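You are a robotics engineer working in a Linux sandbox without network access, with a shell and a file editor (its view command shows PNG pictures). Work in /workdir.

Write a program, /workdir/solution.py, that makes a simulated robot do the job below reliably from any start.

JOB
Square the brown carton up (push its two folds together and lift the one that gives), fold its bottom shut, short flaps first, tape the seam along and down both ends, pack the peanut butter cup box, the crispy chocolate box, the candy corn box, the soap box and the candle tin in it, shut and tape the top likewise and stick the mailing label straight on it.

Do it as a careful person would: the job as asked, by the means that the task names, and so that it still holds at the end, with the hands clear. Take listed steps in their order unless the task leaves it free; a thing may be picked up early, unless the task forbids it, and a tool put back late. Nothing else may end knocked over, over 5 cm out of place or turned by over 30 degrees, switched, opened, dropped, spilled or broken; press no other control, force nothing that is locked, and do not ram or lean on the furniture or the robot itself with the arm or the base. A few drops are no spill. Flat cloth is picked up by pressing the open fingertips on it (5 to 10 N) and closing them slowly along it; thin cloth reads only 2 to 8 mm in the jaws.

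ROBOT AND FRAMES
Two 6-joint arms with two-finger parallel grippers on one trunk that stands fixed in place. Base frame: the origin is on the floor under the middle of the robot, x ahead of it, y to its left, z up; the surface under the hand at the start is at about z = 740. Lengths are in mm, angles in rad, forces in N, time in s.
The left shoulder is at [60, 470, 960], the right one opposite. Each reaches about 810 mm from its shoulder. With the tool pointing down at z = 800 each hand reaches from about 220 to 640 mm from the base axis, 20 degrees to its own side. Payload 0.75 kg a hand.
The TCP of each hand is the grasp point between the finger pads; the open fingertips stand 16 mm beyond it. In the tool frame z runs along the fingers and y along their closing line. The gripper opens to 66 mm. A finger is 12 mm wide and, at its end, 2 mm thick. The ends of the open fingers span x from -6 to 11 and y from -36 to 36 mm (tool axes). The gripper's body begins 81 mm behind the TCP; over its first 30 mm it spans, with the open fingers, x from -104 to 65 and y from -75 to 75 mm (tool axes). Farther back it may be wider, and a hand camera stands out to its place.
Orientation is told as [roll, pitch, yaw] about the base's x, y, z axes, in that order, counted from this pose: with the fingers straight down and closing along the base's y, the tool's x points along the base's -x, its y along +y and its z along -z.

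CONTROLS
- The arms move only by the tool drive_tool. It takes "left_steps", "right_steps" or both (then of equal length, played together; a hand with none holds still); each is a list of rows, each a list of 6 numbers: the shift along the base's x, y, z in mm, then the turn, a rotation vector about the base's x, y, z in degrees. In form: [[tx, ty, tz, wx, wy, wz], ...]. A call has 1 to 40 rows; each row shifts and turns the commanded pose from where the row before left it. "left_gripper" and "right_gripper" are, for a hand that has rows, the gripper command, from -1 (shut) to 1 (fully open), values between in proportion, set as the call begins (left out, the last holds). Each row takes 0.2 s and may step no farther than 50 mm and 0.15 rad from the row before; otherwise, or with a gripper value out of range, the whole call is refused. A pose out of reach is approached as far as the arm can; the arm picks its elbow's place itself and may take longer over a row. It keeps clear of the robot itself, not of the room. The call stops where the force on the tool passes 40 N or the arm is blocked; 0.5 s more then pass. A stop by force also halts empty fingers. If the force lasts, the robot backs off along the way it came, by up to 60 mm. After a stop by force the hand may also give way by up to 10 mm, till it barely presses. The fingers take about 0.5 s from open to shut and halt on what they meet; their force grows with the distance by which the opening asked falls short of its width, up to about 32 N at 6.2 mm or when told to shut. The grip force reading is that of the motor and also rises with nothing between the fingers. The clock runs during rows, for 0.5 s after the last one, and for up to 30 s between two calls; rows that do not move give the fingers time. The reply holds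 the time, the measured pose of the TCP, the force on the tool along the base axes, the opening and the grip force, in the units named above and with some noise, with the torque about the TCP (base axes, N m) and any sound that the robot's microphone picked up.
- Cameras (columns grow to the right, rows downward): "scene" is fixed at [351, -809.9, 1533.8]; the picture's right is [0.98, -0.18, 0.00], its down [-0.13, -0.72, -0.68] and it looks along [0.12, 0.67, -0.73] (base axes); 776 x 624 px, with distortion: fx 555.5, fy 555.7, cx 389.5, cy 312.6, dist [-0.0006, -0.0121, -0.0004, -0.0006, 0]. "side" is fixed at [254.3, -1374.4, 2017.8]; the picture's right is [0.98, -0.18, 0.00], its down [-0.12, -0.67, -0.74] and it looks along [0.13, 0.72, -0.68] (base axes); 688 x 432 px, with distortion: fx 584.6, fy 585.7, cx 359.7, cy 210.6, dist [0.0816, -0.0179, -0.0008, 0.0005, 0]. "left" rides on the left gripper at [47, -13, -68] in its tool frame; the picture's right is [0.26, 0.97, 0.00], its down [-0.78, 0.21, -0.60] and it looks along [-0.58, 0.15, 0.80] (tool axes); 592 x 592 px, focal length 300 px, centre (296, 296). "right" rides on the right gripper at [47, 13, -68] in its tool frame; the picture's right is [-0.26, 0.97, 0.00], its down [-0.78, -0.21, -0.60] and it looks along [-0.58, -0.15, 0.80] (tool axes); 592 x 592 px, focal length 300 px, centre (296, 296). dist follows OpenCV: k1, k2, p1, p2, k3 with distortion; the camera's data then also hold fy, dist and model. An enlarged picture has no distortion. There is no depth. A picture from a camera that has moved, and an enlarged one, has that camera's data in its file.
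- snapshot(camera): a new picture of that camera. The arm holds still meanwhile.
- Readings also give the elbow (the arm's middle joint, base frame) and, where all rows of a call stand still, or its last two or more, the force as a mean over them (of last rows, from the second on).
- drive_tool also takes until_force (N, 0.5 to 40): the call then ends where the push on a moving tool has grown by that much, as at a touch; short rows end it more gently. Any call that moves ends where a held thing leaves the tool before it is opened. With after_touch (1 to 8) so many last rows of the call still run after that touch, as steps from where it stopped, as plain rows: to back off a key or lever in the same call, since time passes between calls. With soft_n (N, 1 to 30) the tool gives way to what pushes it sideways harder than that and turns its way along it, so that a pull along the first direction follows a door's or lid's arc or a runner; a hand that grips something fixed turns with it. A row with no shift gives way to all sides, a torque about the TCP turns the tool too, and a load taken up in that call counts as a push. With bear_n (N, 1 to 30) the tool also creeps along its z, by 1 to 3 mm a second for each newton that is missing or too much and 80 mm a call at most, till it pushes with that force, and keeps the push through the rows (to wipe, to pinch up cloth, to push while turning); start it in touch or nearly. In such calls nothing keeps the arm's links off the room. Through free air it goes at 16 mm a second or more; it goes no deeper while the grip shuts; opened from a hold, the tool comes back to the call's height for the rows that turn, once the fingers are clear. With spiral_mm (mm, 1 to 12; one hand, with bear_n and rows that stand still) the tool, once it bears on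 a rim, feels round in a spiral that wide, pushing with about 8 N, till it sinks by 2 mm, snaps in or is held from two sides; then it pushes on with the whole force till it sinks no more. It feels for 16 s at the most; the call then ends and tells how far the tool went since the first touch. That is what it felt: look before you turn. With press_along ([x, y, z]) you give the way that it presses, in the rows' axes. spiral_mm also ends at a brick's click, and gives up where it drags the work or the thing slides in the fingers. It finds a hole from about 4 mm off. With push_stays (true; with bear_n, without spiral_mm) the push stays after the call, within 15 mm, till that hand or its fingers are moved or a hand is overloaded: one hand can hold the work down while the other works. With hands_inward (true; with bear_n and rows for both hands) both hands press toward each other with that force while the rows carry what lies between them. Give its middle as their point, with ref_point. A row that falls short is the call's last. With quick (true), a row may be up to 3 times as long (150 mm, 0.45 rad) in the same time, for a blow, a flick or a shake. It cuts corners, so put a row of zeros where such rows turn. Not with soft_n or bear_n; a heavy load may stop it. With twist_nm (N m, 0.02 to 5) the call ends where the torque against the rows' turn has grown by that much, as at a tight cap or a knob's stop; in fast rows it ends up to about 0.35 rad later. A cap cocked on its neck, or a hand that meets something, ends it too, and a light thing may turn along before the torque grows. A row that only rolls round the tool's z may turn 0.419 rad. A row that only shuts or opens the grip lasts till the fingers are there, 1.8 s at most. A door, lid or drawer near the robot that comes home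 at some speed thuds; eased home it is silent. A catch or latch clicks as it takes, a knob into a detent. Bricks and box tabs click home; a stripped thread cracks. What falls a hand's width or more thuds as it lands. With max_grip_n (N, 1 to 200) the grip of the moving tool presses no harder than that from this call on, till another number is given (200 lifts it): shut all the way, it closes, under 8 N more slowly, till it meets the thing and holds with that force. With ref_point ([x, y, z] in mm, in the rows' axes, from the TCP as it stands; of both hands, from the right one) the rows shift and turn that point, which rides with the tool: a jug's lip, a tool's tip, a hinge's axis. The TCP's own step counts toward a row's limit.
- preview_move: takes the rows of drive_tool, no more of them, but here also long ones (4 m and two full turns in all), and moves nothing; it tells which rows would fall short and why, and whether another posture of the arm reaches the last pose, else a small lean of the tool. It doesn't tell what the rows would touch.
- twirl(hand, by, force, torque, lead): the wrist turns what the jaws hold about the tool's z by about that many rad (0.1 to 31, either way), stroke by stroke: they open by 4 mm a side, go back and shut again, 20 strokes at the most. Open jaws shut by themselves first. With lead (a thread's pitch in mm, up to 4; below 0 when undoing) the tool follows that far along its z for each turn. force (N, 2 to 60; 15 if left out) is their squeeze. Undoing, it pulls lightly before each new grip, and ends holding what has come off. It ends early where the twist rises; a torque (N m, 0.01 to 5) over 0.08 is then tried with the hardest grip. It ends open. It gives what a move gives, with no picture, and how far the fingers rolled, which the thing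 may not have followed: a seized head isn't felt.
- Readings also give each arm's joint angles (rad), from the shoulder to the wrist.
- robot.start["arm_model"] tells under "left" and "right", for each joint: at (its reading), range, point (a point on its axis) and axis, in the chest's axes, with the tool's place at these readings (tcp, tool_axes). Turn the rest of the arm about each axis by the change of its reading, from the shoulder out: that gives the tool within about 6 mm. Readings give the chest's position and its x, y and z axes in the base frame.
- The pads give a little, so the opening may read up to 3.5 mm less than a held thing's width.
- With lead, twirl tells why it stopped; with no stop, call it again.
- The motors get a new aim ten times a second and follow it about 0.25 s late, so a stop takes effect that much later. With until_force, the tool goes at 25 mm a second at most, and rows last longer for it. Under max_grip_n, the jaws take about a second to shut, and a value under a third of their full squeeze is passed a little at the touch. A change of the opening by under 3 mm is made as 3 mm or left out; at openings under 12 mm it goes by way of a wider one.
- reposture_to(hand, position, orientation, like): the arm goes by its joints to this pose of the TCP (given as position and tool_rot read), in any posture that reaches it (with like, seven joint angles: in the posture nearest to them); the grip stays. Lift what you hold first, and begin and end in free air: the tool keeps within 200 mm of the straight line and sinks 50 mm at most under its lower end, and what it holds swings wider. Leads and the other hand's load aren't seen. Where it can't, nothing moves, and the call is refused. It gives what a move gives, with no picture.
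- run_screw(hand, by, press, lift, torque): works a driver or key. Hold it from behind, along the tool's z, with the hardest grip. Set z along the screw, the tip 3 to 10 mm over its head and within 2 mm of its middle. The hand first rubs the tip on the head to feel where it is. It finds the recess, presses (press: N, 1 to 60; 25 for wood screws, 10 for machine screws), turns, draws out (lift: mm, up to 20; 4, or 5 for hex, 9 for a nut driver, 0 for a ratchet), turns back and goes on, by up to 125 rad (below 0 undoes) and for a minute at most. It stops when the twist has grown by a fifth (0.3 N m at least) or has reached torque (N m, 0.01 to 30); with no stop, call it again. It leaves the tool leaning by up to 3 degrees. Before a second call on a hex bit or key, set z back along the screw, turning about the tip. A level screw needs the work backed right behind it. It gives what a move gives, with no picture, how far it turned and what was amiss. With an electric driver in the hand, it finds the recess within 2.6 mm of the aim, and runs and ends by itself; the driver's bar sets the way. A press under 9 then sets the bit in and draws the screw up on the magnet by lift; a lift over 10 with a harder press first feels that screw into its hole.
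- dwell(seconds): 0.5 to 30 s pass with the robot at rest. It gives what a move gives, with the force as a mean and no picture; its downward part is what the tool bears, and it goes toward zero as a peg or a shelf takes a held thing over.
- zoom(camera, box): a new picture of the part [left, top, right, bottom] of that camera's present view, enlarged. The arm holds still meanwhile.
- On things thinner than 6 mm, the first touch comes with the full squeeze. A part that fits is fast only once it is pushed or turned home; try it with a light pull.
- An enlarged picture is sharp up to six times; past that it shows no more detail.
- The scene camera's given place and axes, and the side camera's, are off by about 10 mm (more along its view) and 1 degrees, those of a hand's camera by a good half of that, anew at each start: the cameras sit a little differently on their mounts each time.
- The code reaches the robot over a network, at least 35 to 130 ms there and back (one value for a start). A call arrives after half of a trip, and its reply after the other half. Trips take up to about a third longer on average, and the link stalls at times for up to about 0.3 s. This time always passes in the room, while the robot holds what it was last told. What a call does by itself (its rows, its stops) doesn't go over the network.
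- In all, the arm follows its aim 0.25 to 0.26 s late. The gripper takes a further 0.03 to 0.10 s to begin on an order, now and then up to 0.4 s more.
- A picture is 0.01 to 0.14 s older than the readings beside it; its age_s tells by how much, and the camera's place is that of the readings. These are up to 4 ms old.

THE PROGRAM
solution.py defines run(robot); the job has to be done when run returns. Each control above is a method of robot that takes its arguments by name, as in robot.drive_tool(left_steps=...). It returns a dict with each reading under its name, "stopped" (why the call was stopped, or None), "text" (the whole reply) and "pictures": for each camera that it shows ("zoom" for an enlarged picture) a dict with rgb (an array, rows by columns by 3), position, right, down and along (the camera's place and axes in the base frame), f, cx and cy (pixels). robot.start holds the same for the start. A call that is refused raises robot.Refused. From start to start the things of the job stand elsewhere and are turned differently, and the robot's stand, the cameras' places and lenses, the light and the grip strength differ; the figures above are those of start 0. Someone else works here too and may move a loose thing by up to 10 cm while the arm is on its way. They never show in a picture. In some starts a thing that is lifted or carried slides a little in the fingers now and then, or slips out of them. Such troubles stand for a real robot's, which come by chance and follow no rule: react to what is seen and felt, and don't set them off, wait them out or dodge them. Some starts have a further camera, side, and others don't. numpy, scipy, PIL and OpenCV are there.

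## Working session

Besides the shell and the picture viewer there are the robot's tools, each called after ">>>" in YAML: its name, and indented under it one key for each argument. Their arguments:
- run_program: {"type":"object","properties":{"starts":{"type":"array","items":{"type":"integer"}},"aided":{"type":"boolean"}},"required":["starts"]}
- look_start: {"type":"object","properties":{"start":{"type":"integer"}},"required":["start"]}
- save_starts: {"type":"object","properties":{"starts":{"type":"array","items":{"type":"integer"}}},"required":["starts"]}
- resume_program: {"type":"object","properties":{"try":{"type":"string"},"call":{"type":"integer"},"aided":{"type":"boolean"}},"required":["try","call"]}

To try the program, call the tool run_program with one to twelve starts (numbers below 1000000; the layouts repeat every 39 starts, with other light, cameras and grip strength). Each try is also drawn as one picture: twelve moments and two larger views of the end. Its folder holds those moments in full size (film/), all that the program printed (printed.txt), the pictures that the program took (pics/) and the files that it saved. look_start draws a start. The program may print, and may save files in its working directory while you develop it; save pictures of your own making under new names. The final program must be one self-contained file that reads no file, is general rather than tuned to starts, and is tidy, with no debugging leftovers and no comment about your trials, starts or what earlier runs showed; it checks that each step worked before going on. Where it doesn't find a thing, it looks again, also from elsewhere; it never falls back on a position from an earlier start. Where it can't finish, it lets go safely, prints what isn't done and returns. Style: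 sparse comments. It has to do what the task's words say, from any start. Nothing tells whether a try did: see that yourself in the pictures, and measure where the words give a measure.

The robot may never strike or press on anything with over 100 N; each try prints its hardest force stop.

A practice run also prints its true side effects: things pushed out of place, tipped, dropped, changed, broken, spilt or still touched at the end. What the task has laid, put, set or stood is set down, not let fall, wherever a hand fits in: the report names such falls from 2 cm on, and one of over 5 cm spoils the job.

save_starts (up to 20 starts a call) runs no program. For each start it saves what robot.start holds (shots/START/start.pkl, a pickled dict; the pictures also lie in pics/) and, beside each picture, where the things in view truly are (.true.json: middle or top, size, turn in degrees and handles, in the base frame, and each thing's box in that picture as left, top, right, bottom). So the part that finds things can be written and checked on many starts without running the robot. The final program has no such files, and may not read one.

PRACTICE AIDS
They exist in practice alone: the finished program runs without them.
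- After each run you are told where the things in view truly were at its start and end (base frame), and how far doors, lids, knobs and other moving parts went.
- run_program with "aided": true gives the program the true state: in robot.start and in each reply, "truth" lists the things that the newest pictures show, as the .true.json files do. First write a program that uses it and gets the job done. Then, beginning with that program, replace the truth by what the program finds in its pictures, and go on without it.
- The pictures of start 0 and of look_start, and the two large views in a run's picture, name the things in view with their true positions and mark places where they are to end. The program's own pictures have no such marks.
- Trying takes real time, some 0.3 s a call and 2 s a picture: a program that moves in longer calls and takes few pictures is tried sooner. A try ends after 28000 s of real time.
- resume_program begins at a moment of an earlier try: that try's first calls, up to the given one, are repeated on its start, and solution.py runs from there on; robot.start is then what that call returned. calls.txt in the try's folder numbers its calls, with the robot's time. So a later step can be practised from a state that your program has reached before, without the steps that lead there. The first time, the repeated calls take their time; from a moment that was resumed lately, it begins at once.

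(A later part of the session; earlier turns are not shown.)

```bash
cd /workdir && cat src/f_job.py
```

```text
# ---------------------------------------------------------------- the job

class Job(Rig):
    def __init__(self, robot):
        super().__init__(robot)
        self.carton = self.expected = Carton(None, 'flat', 2, flap_angles(0, 0))
        self.bench = self.spot = self.gun_home = self.grasp = self.held = self.fingers = self.wood = None
        self.attempt, self.kinds, self.finished = 0, (), set()

    # ------------------------------------------------------------ looking and moving about

    @property
    def box(self):
        return self.carton.place

    @property
    def rim(self):
        return RIM[self.carton.shape]

    def snapshot(self, hand):
        return View(self.arms[hand], self.call('snapshot', camera=hand)['pictures'][hand])

    def look(self, hands=HANDS):
        return [self.snapshot(h).prepare(self.fingers[h], self.wood[h]) for h in hands]

    def clear_height(self):
        return max(850, *(HEIGHT[carton.shape] + (-5 if min(carton.angles.values()) > 40 else 25)
                          for carton in (self.carton, self.expected)))

    def approach(self, poses, **options):
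        self.swing({h: raised(h, pose, self.clear_height()) for h, pose in poses.items()}, **options)
        self.move(poses, speed=22)
        self.settle(poses)

    def rise(self, hands=HANDS):
        for h in hands:
            self.arms[h].trim = ZERO
        self.move({h: raised(h, self.arms[h].goal, self.clear_height()) for h in hands})

    def withdraw(self, hand):
        free = Pose(self.arms[hand].goal.p + 12 * Z, self.arms[hand].goal.R)
        self.move({hand: [free, free.back(50)]}, speed=15)
        self.swing({hand: raised(hand, station(hand, 0), self.clear_height())})

    def expect(self, **changes):
        self.expected = self.carton._replace(**changes)

    def expect_flaps(self, kind, left, right):
        self.expect(angles={**self.carton.angles, (kind, 'left'): left, (kind, 'right'): right})
        self.kinds = (kind,)

    def inspect(self):
        """Both hands go to where they see the carton, and it is found anew."""
        self.rise()
        views, top = [], max(HEIGHT[self.carton.shape], HEIGHT[self.expected.shape])
        for turn in (0, 22, -18):
            self.swing(by_hand(lambda h: lookout(h, self.expected.place, top, turn)), left_gripper=1, right_gripper=1)
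            views += self.look()
            carton = carton_in(views, self.expected, self.carton, self.kinds)
            if carton:
                self.carton, self.expected, self.kinds = carton, carton, ()
                return views
        raise Trouble('the carton is not to be seen')

    def seek(self, hand, name, model, place, turn, z, heading):
        """Looks for a thing that may have been moved, from up to three sides."""
        views = []
        for side in (0, 35, -35):
            self.swing({hand: watching(hand, place.at(z=z), heading + side, 110, z + 245)}, **{hand + '_gripper': 1})
            views += self.look([hand])
            with contextlib.suppress(Trouble):
                return found(views, model, place, 130, turn, name, 0.5)
        return found(views, model, place, 260, turn, name)

    def survey(self):
        """Calibrates the arms by their own pictures, and finds all things."""
        views = []
        for h in HANDS:
            self.reposture(h, station(h, 0))
        for index in range(len(STATIONS)):
            self.swing(by_hand(lambda h: station(h, index, self.attempt)), left_gripper=1, right_gripper=1)
            views += [self.snapshot(h) for h in HANDS]
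        own = by_hand(lambda h: [view for view in views if view.hand == h])
        self.fingers = by_hand(lambda h: fingers_in(own[h]))
        true = calibrated(views, self.fingers, by_hand(Calibration))
        self.wood = by_hand(lambda h: wood_in(own[h], self.fingers[h]))
        things = things_in([view.prepare(self.fingers[view.hand], self.wood[view.hand]) for view in views])
        for h, calibration in calibrated(views, self.fingers, true, things.values()).items():
            self.arms[h].recalibrate(calibration)
        places = {name: search(views, model, place, 8, 2, 1) for name, (model, place) in things.items()}
        self.bench = Bench(found(views, table_edge_model(), Place(260, 0, 0), 100, 25, "table's edge", 0.3),
                           [(places['tool board'], TOOL_BOARD), (places['treat board'], TREAT_BOARD)],
                           places['tape gun'], places['label'], {treat: places[treat.name] for treat in TREATS})
        self.carton = self.expected = self.carton._replace(place=places['carton'])
        self.gun_home, self.spot = self.bench.gun, self.bench.spot_for_bottom()
        self.inspect()

    # ------------------------------------------------------------ squaring and turning

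    def slide_flat(self, spot):
        flat = self.box
        self.approach(by_hand(lambda h: on_flat(h, flat, 14)))
        self.expect(place=spot)
        self.move(by_hand(lambda h: on_flat(h, flat, 0, 6)), speed=6)
        self.move(both(lambda h, s: on_flat(h, flat.toward(spot, s), 0, 6), (0.5, 1)), speed=6, turn=1.5)
        self.move(by_hand(lambda h: on_flat(h, spot, 20)), speed=10)
        self.inspect()

    def square_up(self):
        """Pushes the folds together, lifts the right one, and shears the walls past square so that they stay."""
        for _ in range(2 * (self.carton.shape == 'flat')):
            spot = self.bench.spot_for_flat(self.box, self.spot)
            if not spot.near(self.box, 5, 2):
                self.slide_flat(spot)
        first, lying = self.carton.slant, self.carton.shape == 'flat'
        flat, height = self.box.moved(0, 85 * cos(first) - 85), (0, -1.5, 1.5, -3, 0)[self.attempt] if lying else -4
        shift = self.bench.shift_for_tube(flat, self.spot) * (first < 60)
        left, right = self.arms.values()

        def pose(h, angle, gap=0, above=0, force=1):
            place = flat.moved(0, -np.interp(angle, [max(first, 28), max(first, 76) + 1], [0, shift]))
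            if h == 'left':
                return backing(place, angle, gap, above, force)
            return raising(place, angle, gap, above + height, force)
        self.approach(by_hand(lambda h: pose(h, first, 9, 14, 0)), left_gripper=-1, right_gripper=1)
        self.move(by_hand(lambda h: pose(h, first, 6, 0, 0)), speed=4)
        self.settle(HANDS * lying, 1.2)
        self.move(by_hand(lambda h: pose(h, first, force=0.3)), speed=3)
        if abs((left.error - right.error) @ flat.t) > 13:
            raise Trouble('a finger has slipped over its fold')
        self.move(by_hand(lambda h: pose(h, first)))
        if lying:
            before = (left.error - right.error) @ flat.t
            self.move(both(pose, steps(first, 22, 2)))
            if not -4.5 < (left.error - right.error) @ flat.t - before < 12:
                self.move(both(lambda h, angle: pose(h, angle, force=0.3), steps(22, first, 3)))
                raise Trouble('the fold does not give')
        self.expect(place=flat.moved(0, 70 - shift), shape='tube', slant=92)
        self.move(both(pose, steps(max(first, 22), 90, 3)))
        self.move({'left': [pose('left', 90, *way, 0) for way in ((25, 10), (90, 90), (150, 190))]})
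        self.move({'right': [pose('right', angle) for angle in steps(90, 137, 4)]})
        self.wait(8)
        self.move({'right': [pose('right', angle, force=angle / 50 - 1.8) for angle in steps(135, 105, 6)]
                   + [pose('right', 100, 10, 50, 0)]})
        self.inspect()

    def bear(self, loads):
        for arm in self.arms.values():
            arm.loads = loads

    def tip_up(self):
        """Takes the lying carton by its near short flaps and stands it on its far end."""
        box, spot, tube = self.box, self.spot, self.carton.shape == 'tube'
        depth = HALF_DEPTH + (FLAP if tube else SKIN)
        style = pinch_style(spot, depth)
        self.approach(by_hand(lambda h: pinching(h, box, depth, style, out=62)))
        self.move(both(lambda h, out: pinching(h, box, depth, style, out=out), (16, 0)), speed=12, turn=4)
        self.grip(HANDS, 0, 4, max_grip_n=200)
        self.expect(place=spot, shape='bottom up' if tube else 'upright')
        self.bear([(-Z, TIP)])
        self.move(both(lambda h, angle: pinching(h, box.toward(spot, angle / 90), depth, style, angle, 18),
                       steps(0, 90, 6)), speed=14, turn=4)
        self.bear([])
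        self.move(by_hand(lambda h: pinching(h, spot, depth, style, 90, -1)), speed=4)
        self.grip(HANDS, 66, 3)
        top = HEIGHT[self.expected.shape]
        self.move(by_hand(lambda h: raised(h, pinching(h, spot, depth, style, 90, out=25), top - 15)))
        self.inspect()

    def twist(self, spot, distance, turn):
        """Turns the standing carton on the table, by two of its corners, till it is that near the spot."""
        for _ in range(3):
            box, rim = self.box, self.rim
            if box.near(spot, distance, turn):
                return
            self.approach(by_hand(lambda h: caging(h, box, rim, 22, 10)))
            self.expect(place=spot)
            self.move(by_hand(lambda h: caging(h, box, rim)), speed=8)
            self.move(both(lambda h, share: caging(h, box.toward(spot, share), rim), steps(0, 1, 0.1)[1:]), speed=10, turn=3)
            self.move(by_hand(lambda h: caging(h, spot, rim, 25, 10)), speed=12)
            self.inspect()

    def tip_over(self):
        """Clamps the carton that stands bottom up between the hands and lays it on a long side."""
        self.twist(self.bench.spot_for_bottom(), 25, 12)
        self.spot = self.bench.spot_for_packing()
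        box, spot = self.box, self.bench.spot_for_lying(self.spot)
        self.approach(by_hand(lambda h: clamping(h, box, out=25)), left_gripper=0.33, right_gripper=0.33)
        self.move(both(lambda h, push: clamping(h, box, out=push[0], force=push[1]), [(3, 0), (0, 6)]), speed=6)
        self.expect(place=spot, shape='on its side', slant=92, angles=flap_angles(0, 0))
        self.bear([(-Z, TIP)])
        self.move(both(lambda h, angle: clamping(h, box.toward(spot, angle / 90), angle, 18, force=6), steps(0, 90, 6)),
                  speed=10, turn=4)
        self.bear([])
        self.move(by_hand(lambda h: clamping(h, spot, 90, force=6)), speed=4)
        self.move(both(lambda h, out: clamping(h, spot, 90, out / 3, out), (3, 30)), speed=8)
        self.inspect()

    # ------------------------------------------------------------ folding

    def fold_short_flaps(self):
        """A flap stays down only when it has been bent well past level for a while; over the treats it cannot be."""
        self.twist(self.spot, 40, 20)
        box, rim = self.box, self.rim
        first = by_hand(lambda h: min(self.carton.angles['short', h], 85))
        depths = {'left': 100 if self.carton.shape == 'upright' else 150, 'right': 150}

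        def pose(h, share, out=0):
            return on_short_flap(h, box, rim, first[h] + (depths[h] - first[h]) * share, out)
        self.approach(by_hand(lambda h: pose(h, 0, 22)))
        self.expect_flaps('short', *(0.61 * depths[h] for h in HANDS))
        self.move(both(pose, steps(0, 1, 0.05)), speed=10)
        self.wait(10)
        self.move(by_hand(lambda h: [on_short_flap(h, box, rim, depths[h] * share, 6) for share in steps(1, 0.55, 0.1)]))
        self.inspect()

    def fold_long_flaps(self):
        box, rim = self.box, self.rim
        first = by_hand(lambda h: min(self.carton.angles['long', h], 60))
        self.approach(by_hand(lambda h: on_long_flap(h, box, rim, first[h], 28)), left_gripper=-1, right_gripper=-1)
        self.expect_flaps('long', 53, 53)
        self.move(both(lambda h, s: on_long_flap(h, box, rim, first[h] + (90 - first[h]) * s), steps(0, 1, 0.08)), speed=10)
        self.hold_long_flaps(0)

    def fold_long_flaps_over_contents(self):
        """The short flap over the treats springs back, so it is held till the near long flap lies over it."""
        box, rim, t = self.box, self.rim, 74

        def long(h, angle, **how):
            return on_long_flap(h, box, rim, angle, t=t, **how)

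        def balance(angle):
            return flap_force(angle) * cos(angle)
        short, first = self.carton.angles['short', 'left'], by_hand(lambda h: min(self.carton.angles['long', h], 60))
        self.expect_flaps('long', 53, 53)
        self.expected.angles['short', 'left'] = 90
        if first['right'] < 42:
            self.approach({'left': bracing(box, rim, short, 22), 'right': long('right', first['right'], out=28)},
                          left_gripper=1, right_gripper=-1)
            self.move({'left': [bracing(box, rim, angle) for angle in steps(short, 97, 8)] + [bracing(box, rim, 97, gap=1)]},
                      speed=8)
            angles = steps(first['right'], 90, 5)
            self.move({'left': [bracing(box, rim, 97, gap=1, side=balance(angle)) for angle in angles],
                       'right': [long('right', angle) for angle in angles]}, speed=8)
            free = bracing(box, rim, 88, 4)
            self.move({'left': [free, free + 90 * box.t + 35 * Z], 'right': long('right', 90, press=4)}, speed=15)
            self.rise(['left'])
        else:
            self.approach({'right': long('right', first['right'], out=28)}, right_gripper=-1)
            self.move({'right': [long('right', angle, press=angle / 22) for angle in steps(first['right'], 90, 5)]}, speed=8)
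        self.approach({'left': long('left', first['left'], out=28)}, left_gripper=-1)
        angles = steps(first['left'], 90, 5)
        self.move({'left': [long('left', angle) for angle in angles],
                   'right': [long('right', 90, press=4, side=0.6 * balance(angle)) for angle in angles]}, speed=8)
        self.hold_long_flaps(t)

    def hold_long_flaps(self, t):
        box, rim = self.box, self.rim
        self.move(by_hand(lambda h: on_long_flap(h, box, rim, 90, press=2, t=t)))
        self.wait(10)
        self.move(both(lambda h, angle: on_long_flap(h, box, rim, angle, 6, t=t), steps(90, 40, 10)))
        self.inspect()

    # ------------------------------------------------------------ taping

    def take_gun(self):
        right, plain, model = self.arms['right'], Grasp(0), gun_model()
        self.swing({'right': plain.lying(self.bench.gun, 150)})
        self.bench.gun = found(self.look(['right']), model, self.bench.gun, 130, 45, 'tape gun')
        for _ in range(3):
            gun = self.bench.gun
            self.move({'right': plain.lying(gun, 60)})
            self.settle(['right'])
            self.bench.gun = found(self.look(['right']), model, gun, 130, 45, 'tape gun')
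            if self.bench.gun.near(gun, 8, 4):
                break
        gun = self.bench.gun
        self.move({'right': plain.lying(gun, 40)}, speed=12)
        self.move({'right': plain.lying(gun)}, speed=7)
        self.settle(['right'])
        self.grip(['right'], 0, 5, max_grip_n=200)
        if not 17 < right.opening < 26:
            raise Trouble('the handle of the tape gun is not in the hand')
        self.grasp = Grasp(4)
        right.loads = self.grasp.loads
        self.move({'right': [plain.lying(gun, above) for above in (25, 60, 100, 150)]}, speed=10)

    def return_gun(self):
        right, grasp, home, top = self.arms['right'], self.grasp, self.gun_home, self.rim + SKIN
        t, z = self.box.local(right.goal.at(grasp.roller))[1:]
        if right.point is not TIP:
            way = [(t + 12 * np.sign(t), z + 18, np.interp(t, [-136, 136], [-10, 35]))]
            self.move({'right': grasp.rolling(self.box, *way[0])}, speed=6)
            self.withdraw('left')
            if t > -110:
                way += [(t + 20, top + 40, 25), (0, top + 50, 20), (-110, top + 50, 10)]
            self.move({'right': [grasp.rolling(self.box, *point) for point in way]}, speed=20, turn=4)
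        self.swing({'right': grasp.lying(home, 170)}, 4, 40)
        self.move({'right': [grasp.lying(home, above) for above in (110, 70, 35)]}, speed=15)
        self.settle(['right'])
        self.move({'right': grasp.lying(home)}, speed=5)
        right.loads, right.point, self.grasp, self.bench.gun = [], TIP, None, home
        self.move({'right': right.goal})
        self.grip(['right'], 66, 4)
        self.move({'right': [grasp.lying(home, above) for above in (30, 70, 120)]}, speed=15)

    def roll(self, points, force=ZERO, steer=()):
        """Rolls the gun through the points, and then corrects its course across the seam and along the axes given."""
        self.move({'right': [self.grasp.rolling(self.box, *point, force) for point in points]}, speed=5, turn=1.6)
        self.correct('right', [self.box.n, *steer], 0.5)

    def lay(self, track, inward, force, steer=()):
        """The tape rips off the roll every 20 mm; where that is not heard, the gun goes a little farther and presses harder."""
        ahead = vec(*cross(X, inward)[1:], 0)
        for *point, rips in track:
            for nudge in range(3):
                self.roll([point + 3 * nudge * ahead], (force + 1.3 * nudge) * inward, steer)
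                if self.heard.split('snap')[-1].count('rip') >= rips:
                    break

    def face_wall(self, point, side):
        t, z, lean = point[:3]
        self.move({'right': self.grasp.rolling(self.box, t + 11 * side, z, lean)}, speed=10, turn=3)
        self.settle(['right'], 3)

    def run_tape(self):
        box, rim, right = self.box, self.rim, self.arms['right']
        top = rim + SKIN
        first_end, seam, second_end = tape_track(top)
        self.swing({'right': self.grasp.rolling(box, -175, max(top - 30, 875), 0),
                    'left': watching('left', box.at(0, -130, top), box.yaw + 75, 290, top + 190)}, 4, 40)
        views = self.look()
        self.grasp = grasp_in(views, views[1].tool)
        right.point, right.loads = self.grasp.roller, self.grasp.loads
        self.approach({'left': straddling(box, rim, 56)})
        self.move({'left': straddling(box, rim, 0, 8)}, speed=7)
        self.expect_flaps('long', 90, 90)

        t, z, lean = first_end[0][:3]
        self.face_wall(first_end[0], -1)
        self.roll([(t - 3, z, lean)], steer=[Z])
        self.heard = ''
        self.lay(first_end, Y, 5.3, [Z])
        z = seam[0][1]
        self.roll([(-139, top - 6, -18), (-139, z + 10, -10), (-114, z + 9, -4)], steer=[box.t])
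        right.trim, self.heard = right.trim * (1, 1, 0), ''
        self.lay(seam[:3], -Z, 7)
        if 'rip' not in self.heard:
            raise Trouble('no tape comes off the roll')
        self.withdraw('left')
        self.lay(seam[3:], -Z, 7)
        self.roll([(116, z + 8, 42), (148, z + 8, 42)])

        t, z, lean = second_end[0][:3]
        self.face_wall(second_end[0], 1)
        self.approach({'left': steadying(box, rim, 14)})
        self.move({'left': steadying(box, rim, 0, 8)}, speed=6)
        self.roll([(t + 3, z, lean)], steer=[Z])
        self.heard = ''
        self.lay(second_end[:1], -Y, 5.3)
        self.roll([(t + 4, z, lean)])
        self.lay(second_end[1:], -Y, 5.3)
        self.heard, z = '', right.goal.at(right.point)[2]
        for lean in (37, 33, 29):
            if 'snap' not in self.heard:
                self.roll([(t, z, lean)], -5 * Y)

    def tape(self):
        self.twist(self.bench.spot_for_taping(self.box, self.rim), 16, 8)
        self.take_gun()
        self.run_tape()
        cut = 'snap' in self.heard
        self.return_gun()
        views, top = self.inspect(), self.rim + SKIN
        self.swing(by_hand(lambda h: facing_end(h, self.box, top)))
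        if bare_spots(views + self.look(), self.box, top) > (self.attempt > 1) or not cut:
            raise Trouble('the tape does not cover the seam and both ends, or is not cut')
        self.carton.angles.update(flap_angles(92, 90))
        self.finished.add(self.carton.shape)

    # ------------------------------------------------------------ packing

    def pick(self, treat, lean):
        """Comes down on the treat, looking once more from just above it."""
        left, treats = self.arms['left'], self.bench.treats
        for _ in range(4):
            place, level = treats[treat], self.bench.level(treats[treat])
            yaw = grasp_heading(treat, place)
            pose = holding(treat, place.at(z=level), rot(Z, 120 + wrap(yaw - 120, 180) if lean == treat.lean else yaw), lean)
            if norm((left.goal.p - pose.p)[:2]) > 20:
                self.move({'left': raised('left', left.goal, 860)})
                self.swing({'left': raised('left', pose, 860)})
            self.move({'left': pose + 42 * Z})
            self.settle(['left'])
            treats[treat] = found(self.look(['left']), treat_model(treat, level), place, 130, treat_turn(treat), treat.name)
            if norm(treats[treat].c - place.c) < 3 and abs(wrap(treats[treat].yaw - place.yaw, 180)) < 5:
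                break
        self.move({'left': pose}, speed=8)
        if left.error[2] < -7:
            raise Trouble(f'a finger has landed on the {treat.name}')
        self.grip(['left'], 0, 3, max_grip_n=18)
        self.held = treat
        self.check_held()
        self.move({'left': pose + 55 * Z}, speed=12)
        self.check_held()

    def check_held(self):
        if not -5 < self.arms['left'].opening - self.held.width < 3:
            raise Trouble(f'the {self.held.name} is not in the hand')

    def put_down(self, lean):
        """Sets the treat that is held down on a free spot near the left shoulder."""
        treat, spot = self.held, self.bench.spot_for_treat(self.held, self.box)
        R = self.arms['left'].goal.R @ leaning(0, lean).T if lean == treat.lean else spot.R
        pose = holding(treat, spot.at(z=self.bench.level(spot)), rot(Z, spot.yaw + 180 * (R[:, 0] @ spot.n < 0)), lean)
        self.move({'left': [raised('left', pose + 55 * Z, self.arms['left'].tip[2]), pose + 12 * Z]}, speed=18)
        self.settle(['left'])
        self.move({'left': pose + -Z}, speed=4)
        self.held, self.bench.treats[treat] = None, spot
        self.grip(['left'], 66, 3)
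        self.move({'left': pose + 70 * Z})

    def pack(self, treat):
        place = self.bench.treats[treat]
        place = self.seek('left', treat.name, treat_model(treat, self.bench.level(place)), place, treat_turn(treat), 765,
                          bearing(SHOULDER['left'] - place.at()))
        self.bench.treats[treat], R = place, rot(Z, grasp_heading(treat, place))
        lean = easiest(lambda lean: strain('left', holding(treat, place.at(z=BOARD), R, lean)) - 8, range(0, 50, 4))
        if lean:
            self.pick(treat, lean + 4.5)
            self.put_down(lean + 4.5)
        self.pick(treat, treat.lean)
        box, floor, entry = self.box, TABLE + 7.5 + treat.base, 42 + treat.offset
        self.move({'left': raised('left', self.arms['left'].goal, 975)})
        self.swing({'left': stowing(treat, box, entry, 942)})
        self.settle(['left'])
        self.check_held()
        self.move({'left': stowing(treat, box, entry if treat.offset else treat.t, floor + 40)}, speed=20)
        self.move({'left': stowing(treat, box, treat.t - 8, floor + 8)}, speed=10)
        self.settle(['left'])
        self.move({'left': stowing(treat, box, treat.t, floor - 1)}, speed=4)
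        self.check_held()
        self.held = None
        self.grip(['left'], treat.width + 9, 3)
        self.move({'left': stowing(treat, box, treat.t, floor + 25)}, speed=8)
        self.move({'left': stowing(treat, box, entry if treat.offset else treat.t, floor + 60)}, left_gripper=1)
        views = self.look(['left'])
        self.move({'left': stowing(treat, box, entry, 938)})
        found(views, treat_model(treat, floor), box.moved(treat.n, treat.t, 90), 30, treat_turn(treat) / 3, treat.name, 0.25)
        del self.bench.treats[treat]
        self.finished.add(treat)
        self.inspect()

    # ------------------------------------------------------------ labelling

    def label(self):
        top, spot, label = self.rim + SKIN, self.box.moved(-40, 0, 90), self.bench.label
        label = self.bench.label = self.seek('right', 'label', label_model(), label, 40, LABEL_Z, label.yaw + 180)
        self.approach({'right': holding_label(label, LABEL_Z, 35)}, right_gripper=0.55)
        self.move({'right': holding_label(label, LABEL_Z, 0, -2)}, speed=8)
        self.settle(['right'], 1.5)
        self.grip(['right'], 0, 4, max_grip_n=200)
        self.move({'right': [holding_label(label, LABEL_Z, *way) for way in ((-5, 20), (-14, 55), (-14, 115))]}, speed=10)
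        self.swing({'right': holding_label(spot, top, -24, 95), 'left': patting(spot, top, 90, 110)})
        self.move({'right': holding_label(spot, top, -24, 66)})
        self.settle(['right'], 1.5)
        views = self.look()
        hold = hold_in(views, views[1].tool)

        def laying(*ways):
            return {'right': [holding_label(spot, top, *way, hold) for way in ways]}
        self.move(laying((-24, 66)))
        self.settle(['right'], 1.5)
        self.move(laying((-24, 55), (-12, 35), (-4, 18), (0, 2)), speed=5)
        self.move({'left': patting(spot, top, 38, 15)}, left_gripper=0.3)
        self.pat(spot, 38)
        self.pat(spot, 0)
        self.grip(['right'], 16)
        self.move(laying((30, 0), (60, 10)), speed=6)
        self.move(laying((110, 90)))
        self.pat(spot, -38)
        stuck = found(self.inspect(), stuck_label_model(top), spot, 40, 30, 'label on the carton')
        print(f'The label is {abs(wrap(stuck.yaw - self.box.yaw, 90)):.1f} degrees off straight.')
        self.finished.add('label')

    def pat(self, spot, along):
        top = self.rim + SKIN
        self.move({'left': [raised('left', self.arms['left'].goal, top + 20), patting(spot, top, along, 20)]}, speed=12)
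        self.move({'left': patting(spot, top, along, 0, 6)}, speed=7)

    # ------------------------------------------------------------ the steps

    def let_go(self):
        """Puts down what the hands hold, and takes them clear of the carton."""
        left, right = self.arms.values()
        if self.grasp and right.opening > 17:
            self.return_gun()
        if self.held and abs(left.opening - self.held.width) < 5:
            self.rise(['left'])
            self.put_down(self.held.lean)
        if self.held:
            self.bench.treats[self.held] = Place(*left.tip[:2], 0)
        self.grasp = self.held = None
        for arm in self.arms.values():
            arm.loads, arm.point, arm.trim = [], TIP, ZERO
        self.shift(by_hand(lambda h: ZERO))
        self.grip(HANDS, 66, 3)
        self.move(by_hand(lambda h: self.arms[h].goal.back(25) + 10 * Z), speed=8)
        self.rise()

    def goals(self):
        """What is to be done, in its order; whether it is done; and the action that does it."""
        stage, angles = SHAPES.index(self.carton.shape), self.carton.angles

        def folded(shape, kind, left, right):
            bent = angles[kind, 'left'] > left and angles[kind, 'right'] > right
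            return stage > SHAPES.index(shape) or self.carton.shape == shape and bent
        return [('find the things', self.bench is not None, self.survey),
                ('square the carton up', self.carton.slant > 80, self.square_up),
                ('stand it bottom up', stage >= 2, self.tip_up),
                ("fold the bottom's short flaps", folded('bottom up', 'short', 87, 87), self.fold_short_flaps),
                ("fold the bottom's long flaps", folded('bottom up', 'long', 42, 42), self.fold_long_flaps),
                ('tape the bottom', 'bottom up' in self.finished, self.tape),
                ('lay the carton on its side', stage >= 3, self.tip_over),
                ('stand it upright', stage == 4, self.tip_up),
                *[(f'pack the {treat.name}', treat in self.finished, functools.partial(self.pack, treat)) for treat in TREATS],
                ("fold the top's short flaps", folded('upright', 'short', 40, 87), self.fold_short_flaps),
                ("fold the top's long flaps", folded('upright', 'long', 42, 42), self.fold_long_flaps_over_contents),
                ('tape the top', 'upright' in self.finished, self.tape),
                ('stick the label on', 'label' in self.finished, self.label)]

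    def work_on(self, name, action):
        try:
            action()
        except Trouble as trouble:
            print(f'Trying to {name}: {trouble}')
            for _ in range(3):
                with contextlib.suppress(Trouble):
                    self.let_go()
                    if self.bench:
                        self.inspect()
                    return

    def work(self):
        tries = collections.Counter()
        while left := [(name, action) for name, done, action in self.goals() if not done]:
            name, action = left[0]
            if tries[name] == 5:
                return [name for name, _ in left]
            self.attempt = tries[name]
            tries[name] += 1
            self.work_on(name, action)


def run(robot):
    undone = Job(robot).work()
    print('Not done: ' + ', '.join(undone) + '.' if undone else 'The job is done.')
```

```bash
cd /workdir && cat src/a_geometry.py src/b_rig.py src/c1_things.py
```

```text
"""Squares, tapes, packs and labels the carton with both arms. Lengths in mm, angles in degrees (joints in rad)."""
import collections
import contextlib
import copy
import functools
import itertools

import cv2
import numpy as np
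from scipy.optimize import least_squares, minimize
from scipy.spatial.transform import Rotation


class Trouble(Exception):
    """A step did not work."""


# ---------------------------------------------------------------- geometry

X, Y, Z = np.eye(3)
ZERO = np.zeros(3)
HANDS = ('left', 'right')
SIDE = {'left': 1, 'right': -1}
DOWN, FORWARD = np.diag([-1.0, 1.0, -1.0]), np.diag([1.0, -1.0, -1.0])
norm = np.linalg.norm


def vec(*values):
    return np.array(values, float)


def unit(v):
    return np.asarray(v, float) / norm(v)


def sin(degrees):
    return np.sin(np.radians(degrees))


def cos(degrees):
    return np.cos(np.radians(degrees))


def wrap(degrees, period=360):
    return (degrees + period / 2) % period - period / 2


def cross(a, b):
    return np.array([a[1] * b[2] - a[2] * b[1], a[2] * b[0] - a[0] * b[2], a[0] * b[1] - a[1] * b[0]])


def from_rotvec(w):
    return cv2.Rodrigues(np.asarray(w, float))[0]


def to_rotvec(R):
    return Rotation.from_matrix(R).as_rotvec()


def rot(axis, degrees):
    return from_rotvec(unit(axis) * np.radians(degrees))


def aim(z, x=None, y=None):
    """Tool axes with the fingers along z and the x or y axis as near as can be to the one given."""
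    z = unit(z)
    y = unit(cross(z, x) if y is None else y - z * (y @ z))
    return np.column_stack([cross(y, z), y, z])


def steps(first, last, size):
    return np.linspace(first, last, max(1, int(np.ceil(abs(last - first) / size))) + 1)


class Pose:
    """Place and axes of the TCP, with the force that the hand is to exert."""

    def __init__(self, p, R, F=ZERO):
        self.p, self.R, self.F = np.asarray(p, float), R, np.asarray(F, float)

    def __add__(self, shift):
        return Pose(self.p + shift, self.R, self.F)

    def at(self, point):
        return self.p + self.R @ point

    def __matmul__(self, other):
        return Pose(self.at(other.p), self.R @ other.R)

    @property
    def reverse(self):
        return Pose(-self.p @ self.R, self.R.T)

    def back(self, distance):
        return Pose(self.p - distance * self.R[:, 2], self.R)


TIP = vec(4, 0, 16)


def placed(p, R, F=ZERO, point=TIP):
    """The pose that puts a point of the tool at p."""
    return Pose(p - R @ point, R, F)


# ---------------------------------------------------------------- arm model

SHOULDER = {h: vec(60, 470 * SIDE[h], 960) for h in HANDS}
MIRROR = {'left': vec(-1, 1, 1, -1, 1, -1), 'right': np.ones(6)}
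LOWEST = vec(-3.054, -1.815, 0.035, -3.054, -1.833, -3.054)
HIGHEST = vec(3.054, 1.222, 3.107, 3.054, 2.199, 3.054)
UPPER_ARM, FOREARM, WRIST, REACH = vec(60, 0, 300), 300, 200, 590
STIFFNESS = vec(70, 300, 230, 60, 100, 8) * 1e3
FRICTION = vec(3, 1.5, 5.5, 3.5, 4.3, 3.5) / 1e3
GEAR_LOSS = vec(0.3, 0.6, 0.6, 0.3, 0.3, 0.3)
SAG = vec(0, 39, 19, 86, 20, 0) / 1e6


def chain(hand, q):
    """TCP, tool axes, and a point and the direction of each joint's axis."""
    q = q * MIRROR[hand]
    frames = [np.eye(3)]
    for axis, angle in zip((Z, Y, Y, Z, Y, Z), q):
        frames.append(frames[-1] @ from_rotvec(axis * angle))
    shoulder = SHOULDER[hand]
    elbow = shoulder + frames[2] @ UPPER_ARM
    wrist = elbow + FOREARM * frames[3][:, 2]
    axes = np.array([frame[:, k] for frame, k in zip(frames[1:], (2, 1, 1, 2, 1, 2))]) * MIRROR[hand][:, None]
    return wrist + WRIST * frames[6][:, 2], frames[6], np.array([shoulder, shoulder, elbow, wrist, wrist, wrist]), axes


def forward(hand, q):
    return Pose(*chain(hand, q)[:2])


def stretch(hand, pose):
    return norm(pose.at(-WRIST * Z) - SHOULDER[hand])


def inverse(hand, pose, near=None):
    """Joint angles, in the wrist posture nearest to the given ones; out of reach the arm is straight."""
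    w = pose.at(-WRIST * Z) - SHOULDER[hand]
    upper = norm(UPPER_ARM)
    d = np.clip(norm(w), 60, upper + FOREARM - 0.5)
    slope = np.arctan2(np.hypot(w[0], w[1]), w[2])
    q1 = np.arctan2(w[1], w[0])
    q2 = slope - np.arccos((upper ** 2 + d * d - FOREARM ** 2) / (2 * upper * d)) - np.arctan2(*UPPER_ARM[::2])
    q3 = slope + np.arccos((FOREARM ** 2 + d * d - upper ** 2) / (2 * FOREARM * d)) - q2
    M = (from_rotvec(Z * q1) @ from_rotvec(Y * (q2 + q3))).T @ pose.R
    postures = [MIRROR[hand] * vec(q1, q2, q3, np.arctan2(s * M[1, 2], s * M[0, 2]),
                                   s * np.arccos(np.clip(M[2, 2], -1, 1)), np.arctan2(s * M[2, 1], -s * M[2, 0]))
                for s in (1, -1)]
    if near is None:
        return postures[0]
    for q in postures:
        q[3::2] += 2 * np.pi * np.round((near - q)[3::2] / (2 * np.pi))
    return min(postures, key=lambda q: np.abs(q - near).sum())


def joint_room(q):
    return min((q - LOWEST).min(), (HIGHEST - q).min())


def deflection(hand, q, loads):
    """How far the soft joints give under the arm's own weight and under (force, tool point) loads."""
    p, R, points, axes = chain(hand, q)
    weights = np.array([points[3]] * 3 + [p - 100 * R[:, 2]] * 3)
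    total = -SAG * np.cross(axes, weights - points)[:, 2]
    for force, point in loads:
        total += np.cross(axes, p + R @ point - points) @ force / STIFFNESS
    return total


def shoulder_moment(hand, q, loads=()):
    """The weight that the shoulder has to lift, in kg m."""
    p, R, points, axes = chain(hand, q)
    masses = [(1.16, points[2]), (0.55, points[3]), (1.12, p - 100 * R[:, 2])]
    masses += [(-force[2] / 9.81, p + R @ point) for force, point in loads]
    return sum(mass * cross(point - points[1], -Z) @ axes[1] for mass, point in masses) / 1000


MOUNT_AT = {h: vec(47.55, -12.6 * SIDE[h], -67.77) for h in HANDS}
MOUNT_AXES = {h: Rotation.from_matrix([[0.2561 * s, -0.7757, -0.5768], [0.9666, 0.2055 * s, 0.1528 * s],
                                       [0, -0.5967, 0.8025]]).as_matrix() for h, s in SIDE.items()}


class Calibration:
    """How an arm differs from its readings: in the joints' offsets, the camera's mount and the shoulder's stand."""
    SPREAD = np.r_[np.radians([1.2, 0.3, 0.3, 3, 1.5, 2]), 5, 4, 6, np.radians([0.4] * 3), 4, 4, 3, np.radians([0.4] * 3)]

    def __init__(self, hand, errors=np.zeros(18)):
        self.hand, self.errors = hand, errors
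        self.offsets, mount_shift, mount_turn, shift, turn = np.split(errors * self.SPREAD, [6, 9, 12, 15])
        self.mount = Pose(MOUNT_AT[hand] + mount_shift, from_rotvec(mount_turn) @ MOUNT_AXES[hand])
        self.stand = placed(SHOULDER[hand] + shift, from_rotvec(turn), point=SHOULDER[hand])

    def forward(self, q):
        return self.stand @ forward(self.hand, q)

    def inverse(self, pose, near=None):
        return inverse(self.hand, self.stand.reverse @ pose, near)


# ---------------------------------------------------------------- motion

class Arm:
    """Turns true poses into commands, allowing for the joints' offsets, softness and friction."""

    def __init__(self, hand, reply):
        self.hand = hand
        self.true = Calibration(hand)
        self.point, self.loads = TIP, []
        self.read(reply)
        self.restart()

    def read(self, reply):
        self.angles = np.delete(reply[self.hand + '_joint angles'], 2)
        self.opening = reply[self.hand + '_opening']
        self.reading = Pose(reply[self.hand + '_position'],
                            Rotation.from_euler('xyz', reply[self.hand + '_tool_rot']).as_matrix() @ DOWN)

    def restart(self):
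        self.sent, self.goal, self.q = self.reading, self.pose, self.angles + self.true.offsets
        self.lead, self.trim = np.zeros(6), ZERO

    def recalibrate(self, true):
        self.q, self.true = self.q + true.offsets - self.true.offsets, true
        self.goal = true.forward(self.q)

    @property
    def pose(self):
        return self.true.forward(self.angles + self.true.offsets)

    @property
    def tip(self):
        return self.pose.at(self.point)

    @property
    def error(self):
        return self.goal.at(self.point) - self.tip

    def command(self, goal, q):
        give = deflection(self.hand, q, self.loads + [(-goal.F, self.point)])
        friction = self.lead * (FRICTION + GEAR_LOSS * np.abs(give))
        return forward(self.hand, q - give + friction - self.true.offsets)

    def row(self, goal):
        q = self.true.inverse(goal + self.trim, self.q)
        if joint_room(q) < -0.05 or stretch(self.hand, goal) > REACH + 16:
            raise Trouble(f'the {self.hand} hand cannot reach {goal.p.round()}')
        self.lead = np.where(np.abs(q - self.q) > 0.0015, np.sign(q - self.q), self.lead)
        self.goal, self.q = goal, q
        command = self.command(goal, q)
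        row = np.r_[command.p - self.sent.p, np.degrees(to_rotvec(command.R @ self.sent.R.T))]
        row /= max(1, norm(row[:3]) / 49.5, norm(row[3:]) / 8.5)
        row = np.r_[row[:3].round(1), row[3:].round(2)]
        self.sent = Pose(self.sent.p + row[:3], from_rotvec(np.radians(row[3:])) @ self.sent.R)
        return row.tolist()

    def between(self, a, b, share):
        R = from_rotvec(to_rotvec(b.R @ a.R.T) * share) @ a.R
        start = a.at(self.point)
        return placed(start + (b.at(self.point) - start) * share, R, a.F + (b.F - a.F) * share, self.point)


def by_hand(make):
    return {h: make(h) for h in HANDS}


class Rig:
    def __init__(self, robot):
        self.robot = robot
        self.arms = by_hand(lambda h: Arm(h, robot.start))
        self.heard = ''

    def call(self, control, **arguments):
        try:
            reply = getattr(self.robot, control)(**arguments)
        except self.robot.Refused as refusal:
            for arm in self.arms.values():
                arm.restart()
            raise Trouble(str(refusal))
        if control != 'snapshot':
            for arm in self.arms.values():
                arm.read(reply)
            self.heard += reply.get('heard') or ''
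        return reply

    def drive(self, paths, **options):
        rows = {h + '_steps': [self.arms[h].row(goal) for goal in path] for h, path in paths.items()}
        stopped = self.call('drive_tool', **rows, **options)['stopped']
        if stopped:
            for h in paths:
                self.arms[h].restart()
            raise Trouble(stopped)

    def move(self, ways, speed=28, turn=6, **options):
        """Straight lines through the poses given for each hand; speed and turn are per row."""
        ways = {h: [self.arms[h].goal] + (way if isinstance(way, list) else [way]) for h, way in ways.items()}
        paths = {h: [] for h in ways}
        for i in range(1, max(map(len, ways.values()))):
            legs = {h: (way[min(i, len(way)) - 1], way[min(i, len(way) - 1)]) for h, way in ways.items()}
            count = int(np.ceil(max(max(norm(b.p - a.p) / speed, norm(b.F - a.F) / 2.5, 0.1,
                                        np.degrees(norm(to_rotvec(b.R @ a.R.T))) / turn) for a, b in legs.values())))
            for h, leg in legs.items():
                paths[h] += [self.arms[h].between(*leg, (k + 1) / count) for k in range(count)]
        for i in range(0, max(map(len, paths.values())), 40):
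            self.drive({h: path[i:i + 40] for h, path in paths.items()}, **options)

    def swing(self, goals, turn=7.5, arch=0, **options):
        """A move by the joints, into the usual wrist posture."""
        spans = {h: (self.arms[h].q, self.arms[h].true.inverse(goal)) for h, goal in goals.items()}
        shares = steps(0, 1, 0.08 / max(np.abs(b - a).max() + 1e-6 for a, b in spans.values()))[1:]
        for h in goals:
            self.arms[h].trim = ZERO
        self.move({h: [self.arms[h].true.forward(a + (b - a) * s) + arch * sin(180 * s) * Z for s in shares]
                   for h, (a, b) in spans.items()}, 42, turn, **options)

    def reposture(self, hand, goal, near=None):
        arm = self.arms[hand]
        q = arm.true.inverse(goal, near)
        arm.lead, arm.trim = np.zeros(6), ZERO
        command = arm.command(goal, q)
        position, angles = command.p.round(1), Rotation.from_matrix(command.R @ DOWN).as_euler('xyz').round(4)
        reply = self.call('reposture_to', hand=hand, position=position.tolist(), orientation=angles.tolist(),
                          like=np.insert(q - arm.true.offsets, 2, 0).round(3).tolist())
        arm.goal, arm.q = goal, arm.true.inverse(goal, arm.angles)
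        arm.sent = Pose(position, Rotation.from_euler('xyz', angles).as_matrix() @ DOWN)
        if reply['stopped']:
            arm.restart()
            raise Trouble(reply['stopped'])

    def correct(self, hand, axes=np.eye(3), gain=0.7):
        """Takes a part of the present error along the given axes into the coming rows."""
        arm, axes = self.arms[hand], np.reshape(axes, (-1, 3))
        arm.trim = np.clip(arm.trim + gain * axes.T @ (axes @ arm.error), -20, 20)

    def settle(self, hands, tolerance=2.0, axes=np.eye(3)):
        for _ in range(3):
            off = [h for h in hands if norm(np.reshape(axes, (-1, 3)) @ self.arms[h].error) > tolerance]
            if not off:
                return
            for h in off:
                self.correct(h, axes)
            self.drive({h: [self.arms[h].goal] for h in off})

    def shift(self, shifts, **options):
        self.move({h: Pose(self.arms[h].goal.p + shift, self.arms[h].goal.R) for h, shift in shifts.items()}, **options)

    def grip(self, hands, opening, rows=2, **options):
        orders = {h + '_gripper': min(1.0, opening / 33 - 1) for h in hands}
        self.drive({h: [self.arms[h].goal] * rows for h in hands}, **orders, **options)

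    def wait(self, seconds):
        self.call('dwell', seconds=seconds)


# ---------------------------------------------------------------- the things

TABLE, BOARD = 740, 746
PLATFORM_EDGE, PLATFORM_TOP = 182, 833
TOOL_BOARD, TREAT_BOARD = (165, 140), (160, 100)
HALF_N, HALF_T, HALF_DEPTH, SKIN, FLAP = 86.5, 121.5, 50.5, 2, 86
HALF_FLAT, HALF_OPEN = 205, 137
FOOTPRINT = (HALF_N + SKIN, HALF_T + SKIN)
RIM = {'bottom up': 927, 'upright': 843}
HEIGHT = {'flat': 760, 'tube': 917, 'bottom up': 1013, 'on its side': 917, 'upright': 929}
LYING_Z = 828.5
GUN_Z, ROLLER, ROLL, ROLL_AT = 775, 12.5, 54, vec(-105, 59.5, 0)
LABEL, LABEL_Z = (114, 76), 821

Treat = collections.namedtuple('Treat', 'name length width height colour n t base offset lean')
TREATS = [Treat('peanut butter cup box', 110, 52, 28, 'teal', -33, 32, 0, 0, 0),
          Treat('crispy chocolate box', 105, 50, 26, 'green', 33, 42, 0, 0, 0),
          Treat('candy corn box', 85, 50, 30, 'yellow', 33, 42, 26, 0, 0),
          Treat('soap box', 75, 50, 30, 'purple', -33, 70, 28, 17, 0),
          Treat('candle tin', 54, 54, 36, 'orange', -33, 0, 28, 0, 8)]


class Place:
    """A spot on the table with a heading. The carton's axes are n (across the seam), t (along it) and z."""

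    def __init__(self, x, y, yaw):
        self.c, self.yaw, self.R = vec(x, y, 0), yaw, rot(Z, yaw)
        self.n, self.t = self.R[:, 0], self.R[:, 1]

    def __repr__(self):
        return f'({self.c[0]:.1f}, {self.c[1]:.1f}) turned {self.yaw:.1f}'

    @property
    def values(self):
        return vec(*self.c[:2], self.yaw)

    def at(self, n=0, t=0, z=0):
        return self.c + self.R @ vec(n, t, z)

    def world(self, points):
        return self.c + points @ self.R.T

    def local(self, points):
        return (points - self.c) @ self.R

    def moved(self, n=0, t=0, turn=0):
        return Place(*self.at(n, t)[:2], self.yaw + turn)

    def toward(self, other, share):
        return Place(*(self.values + (other.values - self.values) * share))

    def near(self, other, distance, turn):
        return norm(self.c - other.c) <= distance and abs(wrap(self.yaw - other.yaw)) <= turn

    def tip(self, p, R, F=ZERO, point=TIP):
        return placed(self.at(*p), self.R @ R, self.R @ F, point)

    def corners(self, half):
        return self.world(vec([1, 1, 0], [-1, 1, 0], [-1, -1, 0], [1, -1, 0]) * vec(*half, 0))

    def gap(self, half, points):
        """How far the points lie outside the rectangle that is centred here; below zero inside."""
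        d = np.abs(self.local(points)[..., :2]) - half
        return norm(np.maximum(d, 0), axis=-1) + np.minimum(d.max(-1), 0)


def apart(a, half_a, b, half_b):
    """The gap between two rectangles."""
    return max((np.abs(p.local(q.at())[:2]) - half_p - np.abs(p.R.T @ q.R)[:2, :2] @ half_q).max()
               for p, half_p, q, half_q in ((a, half_a, b, half_b), (b, half_b, a, half_a)))
```

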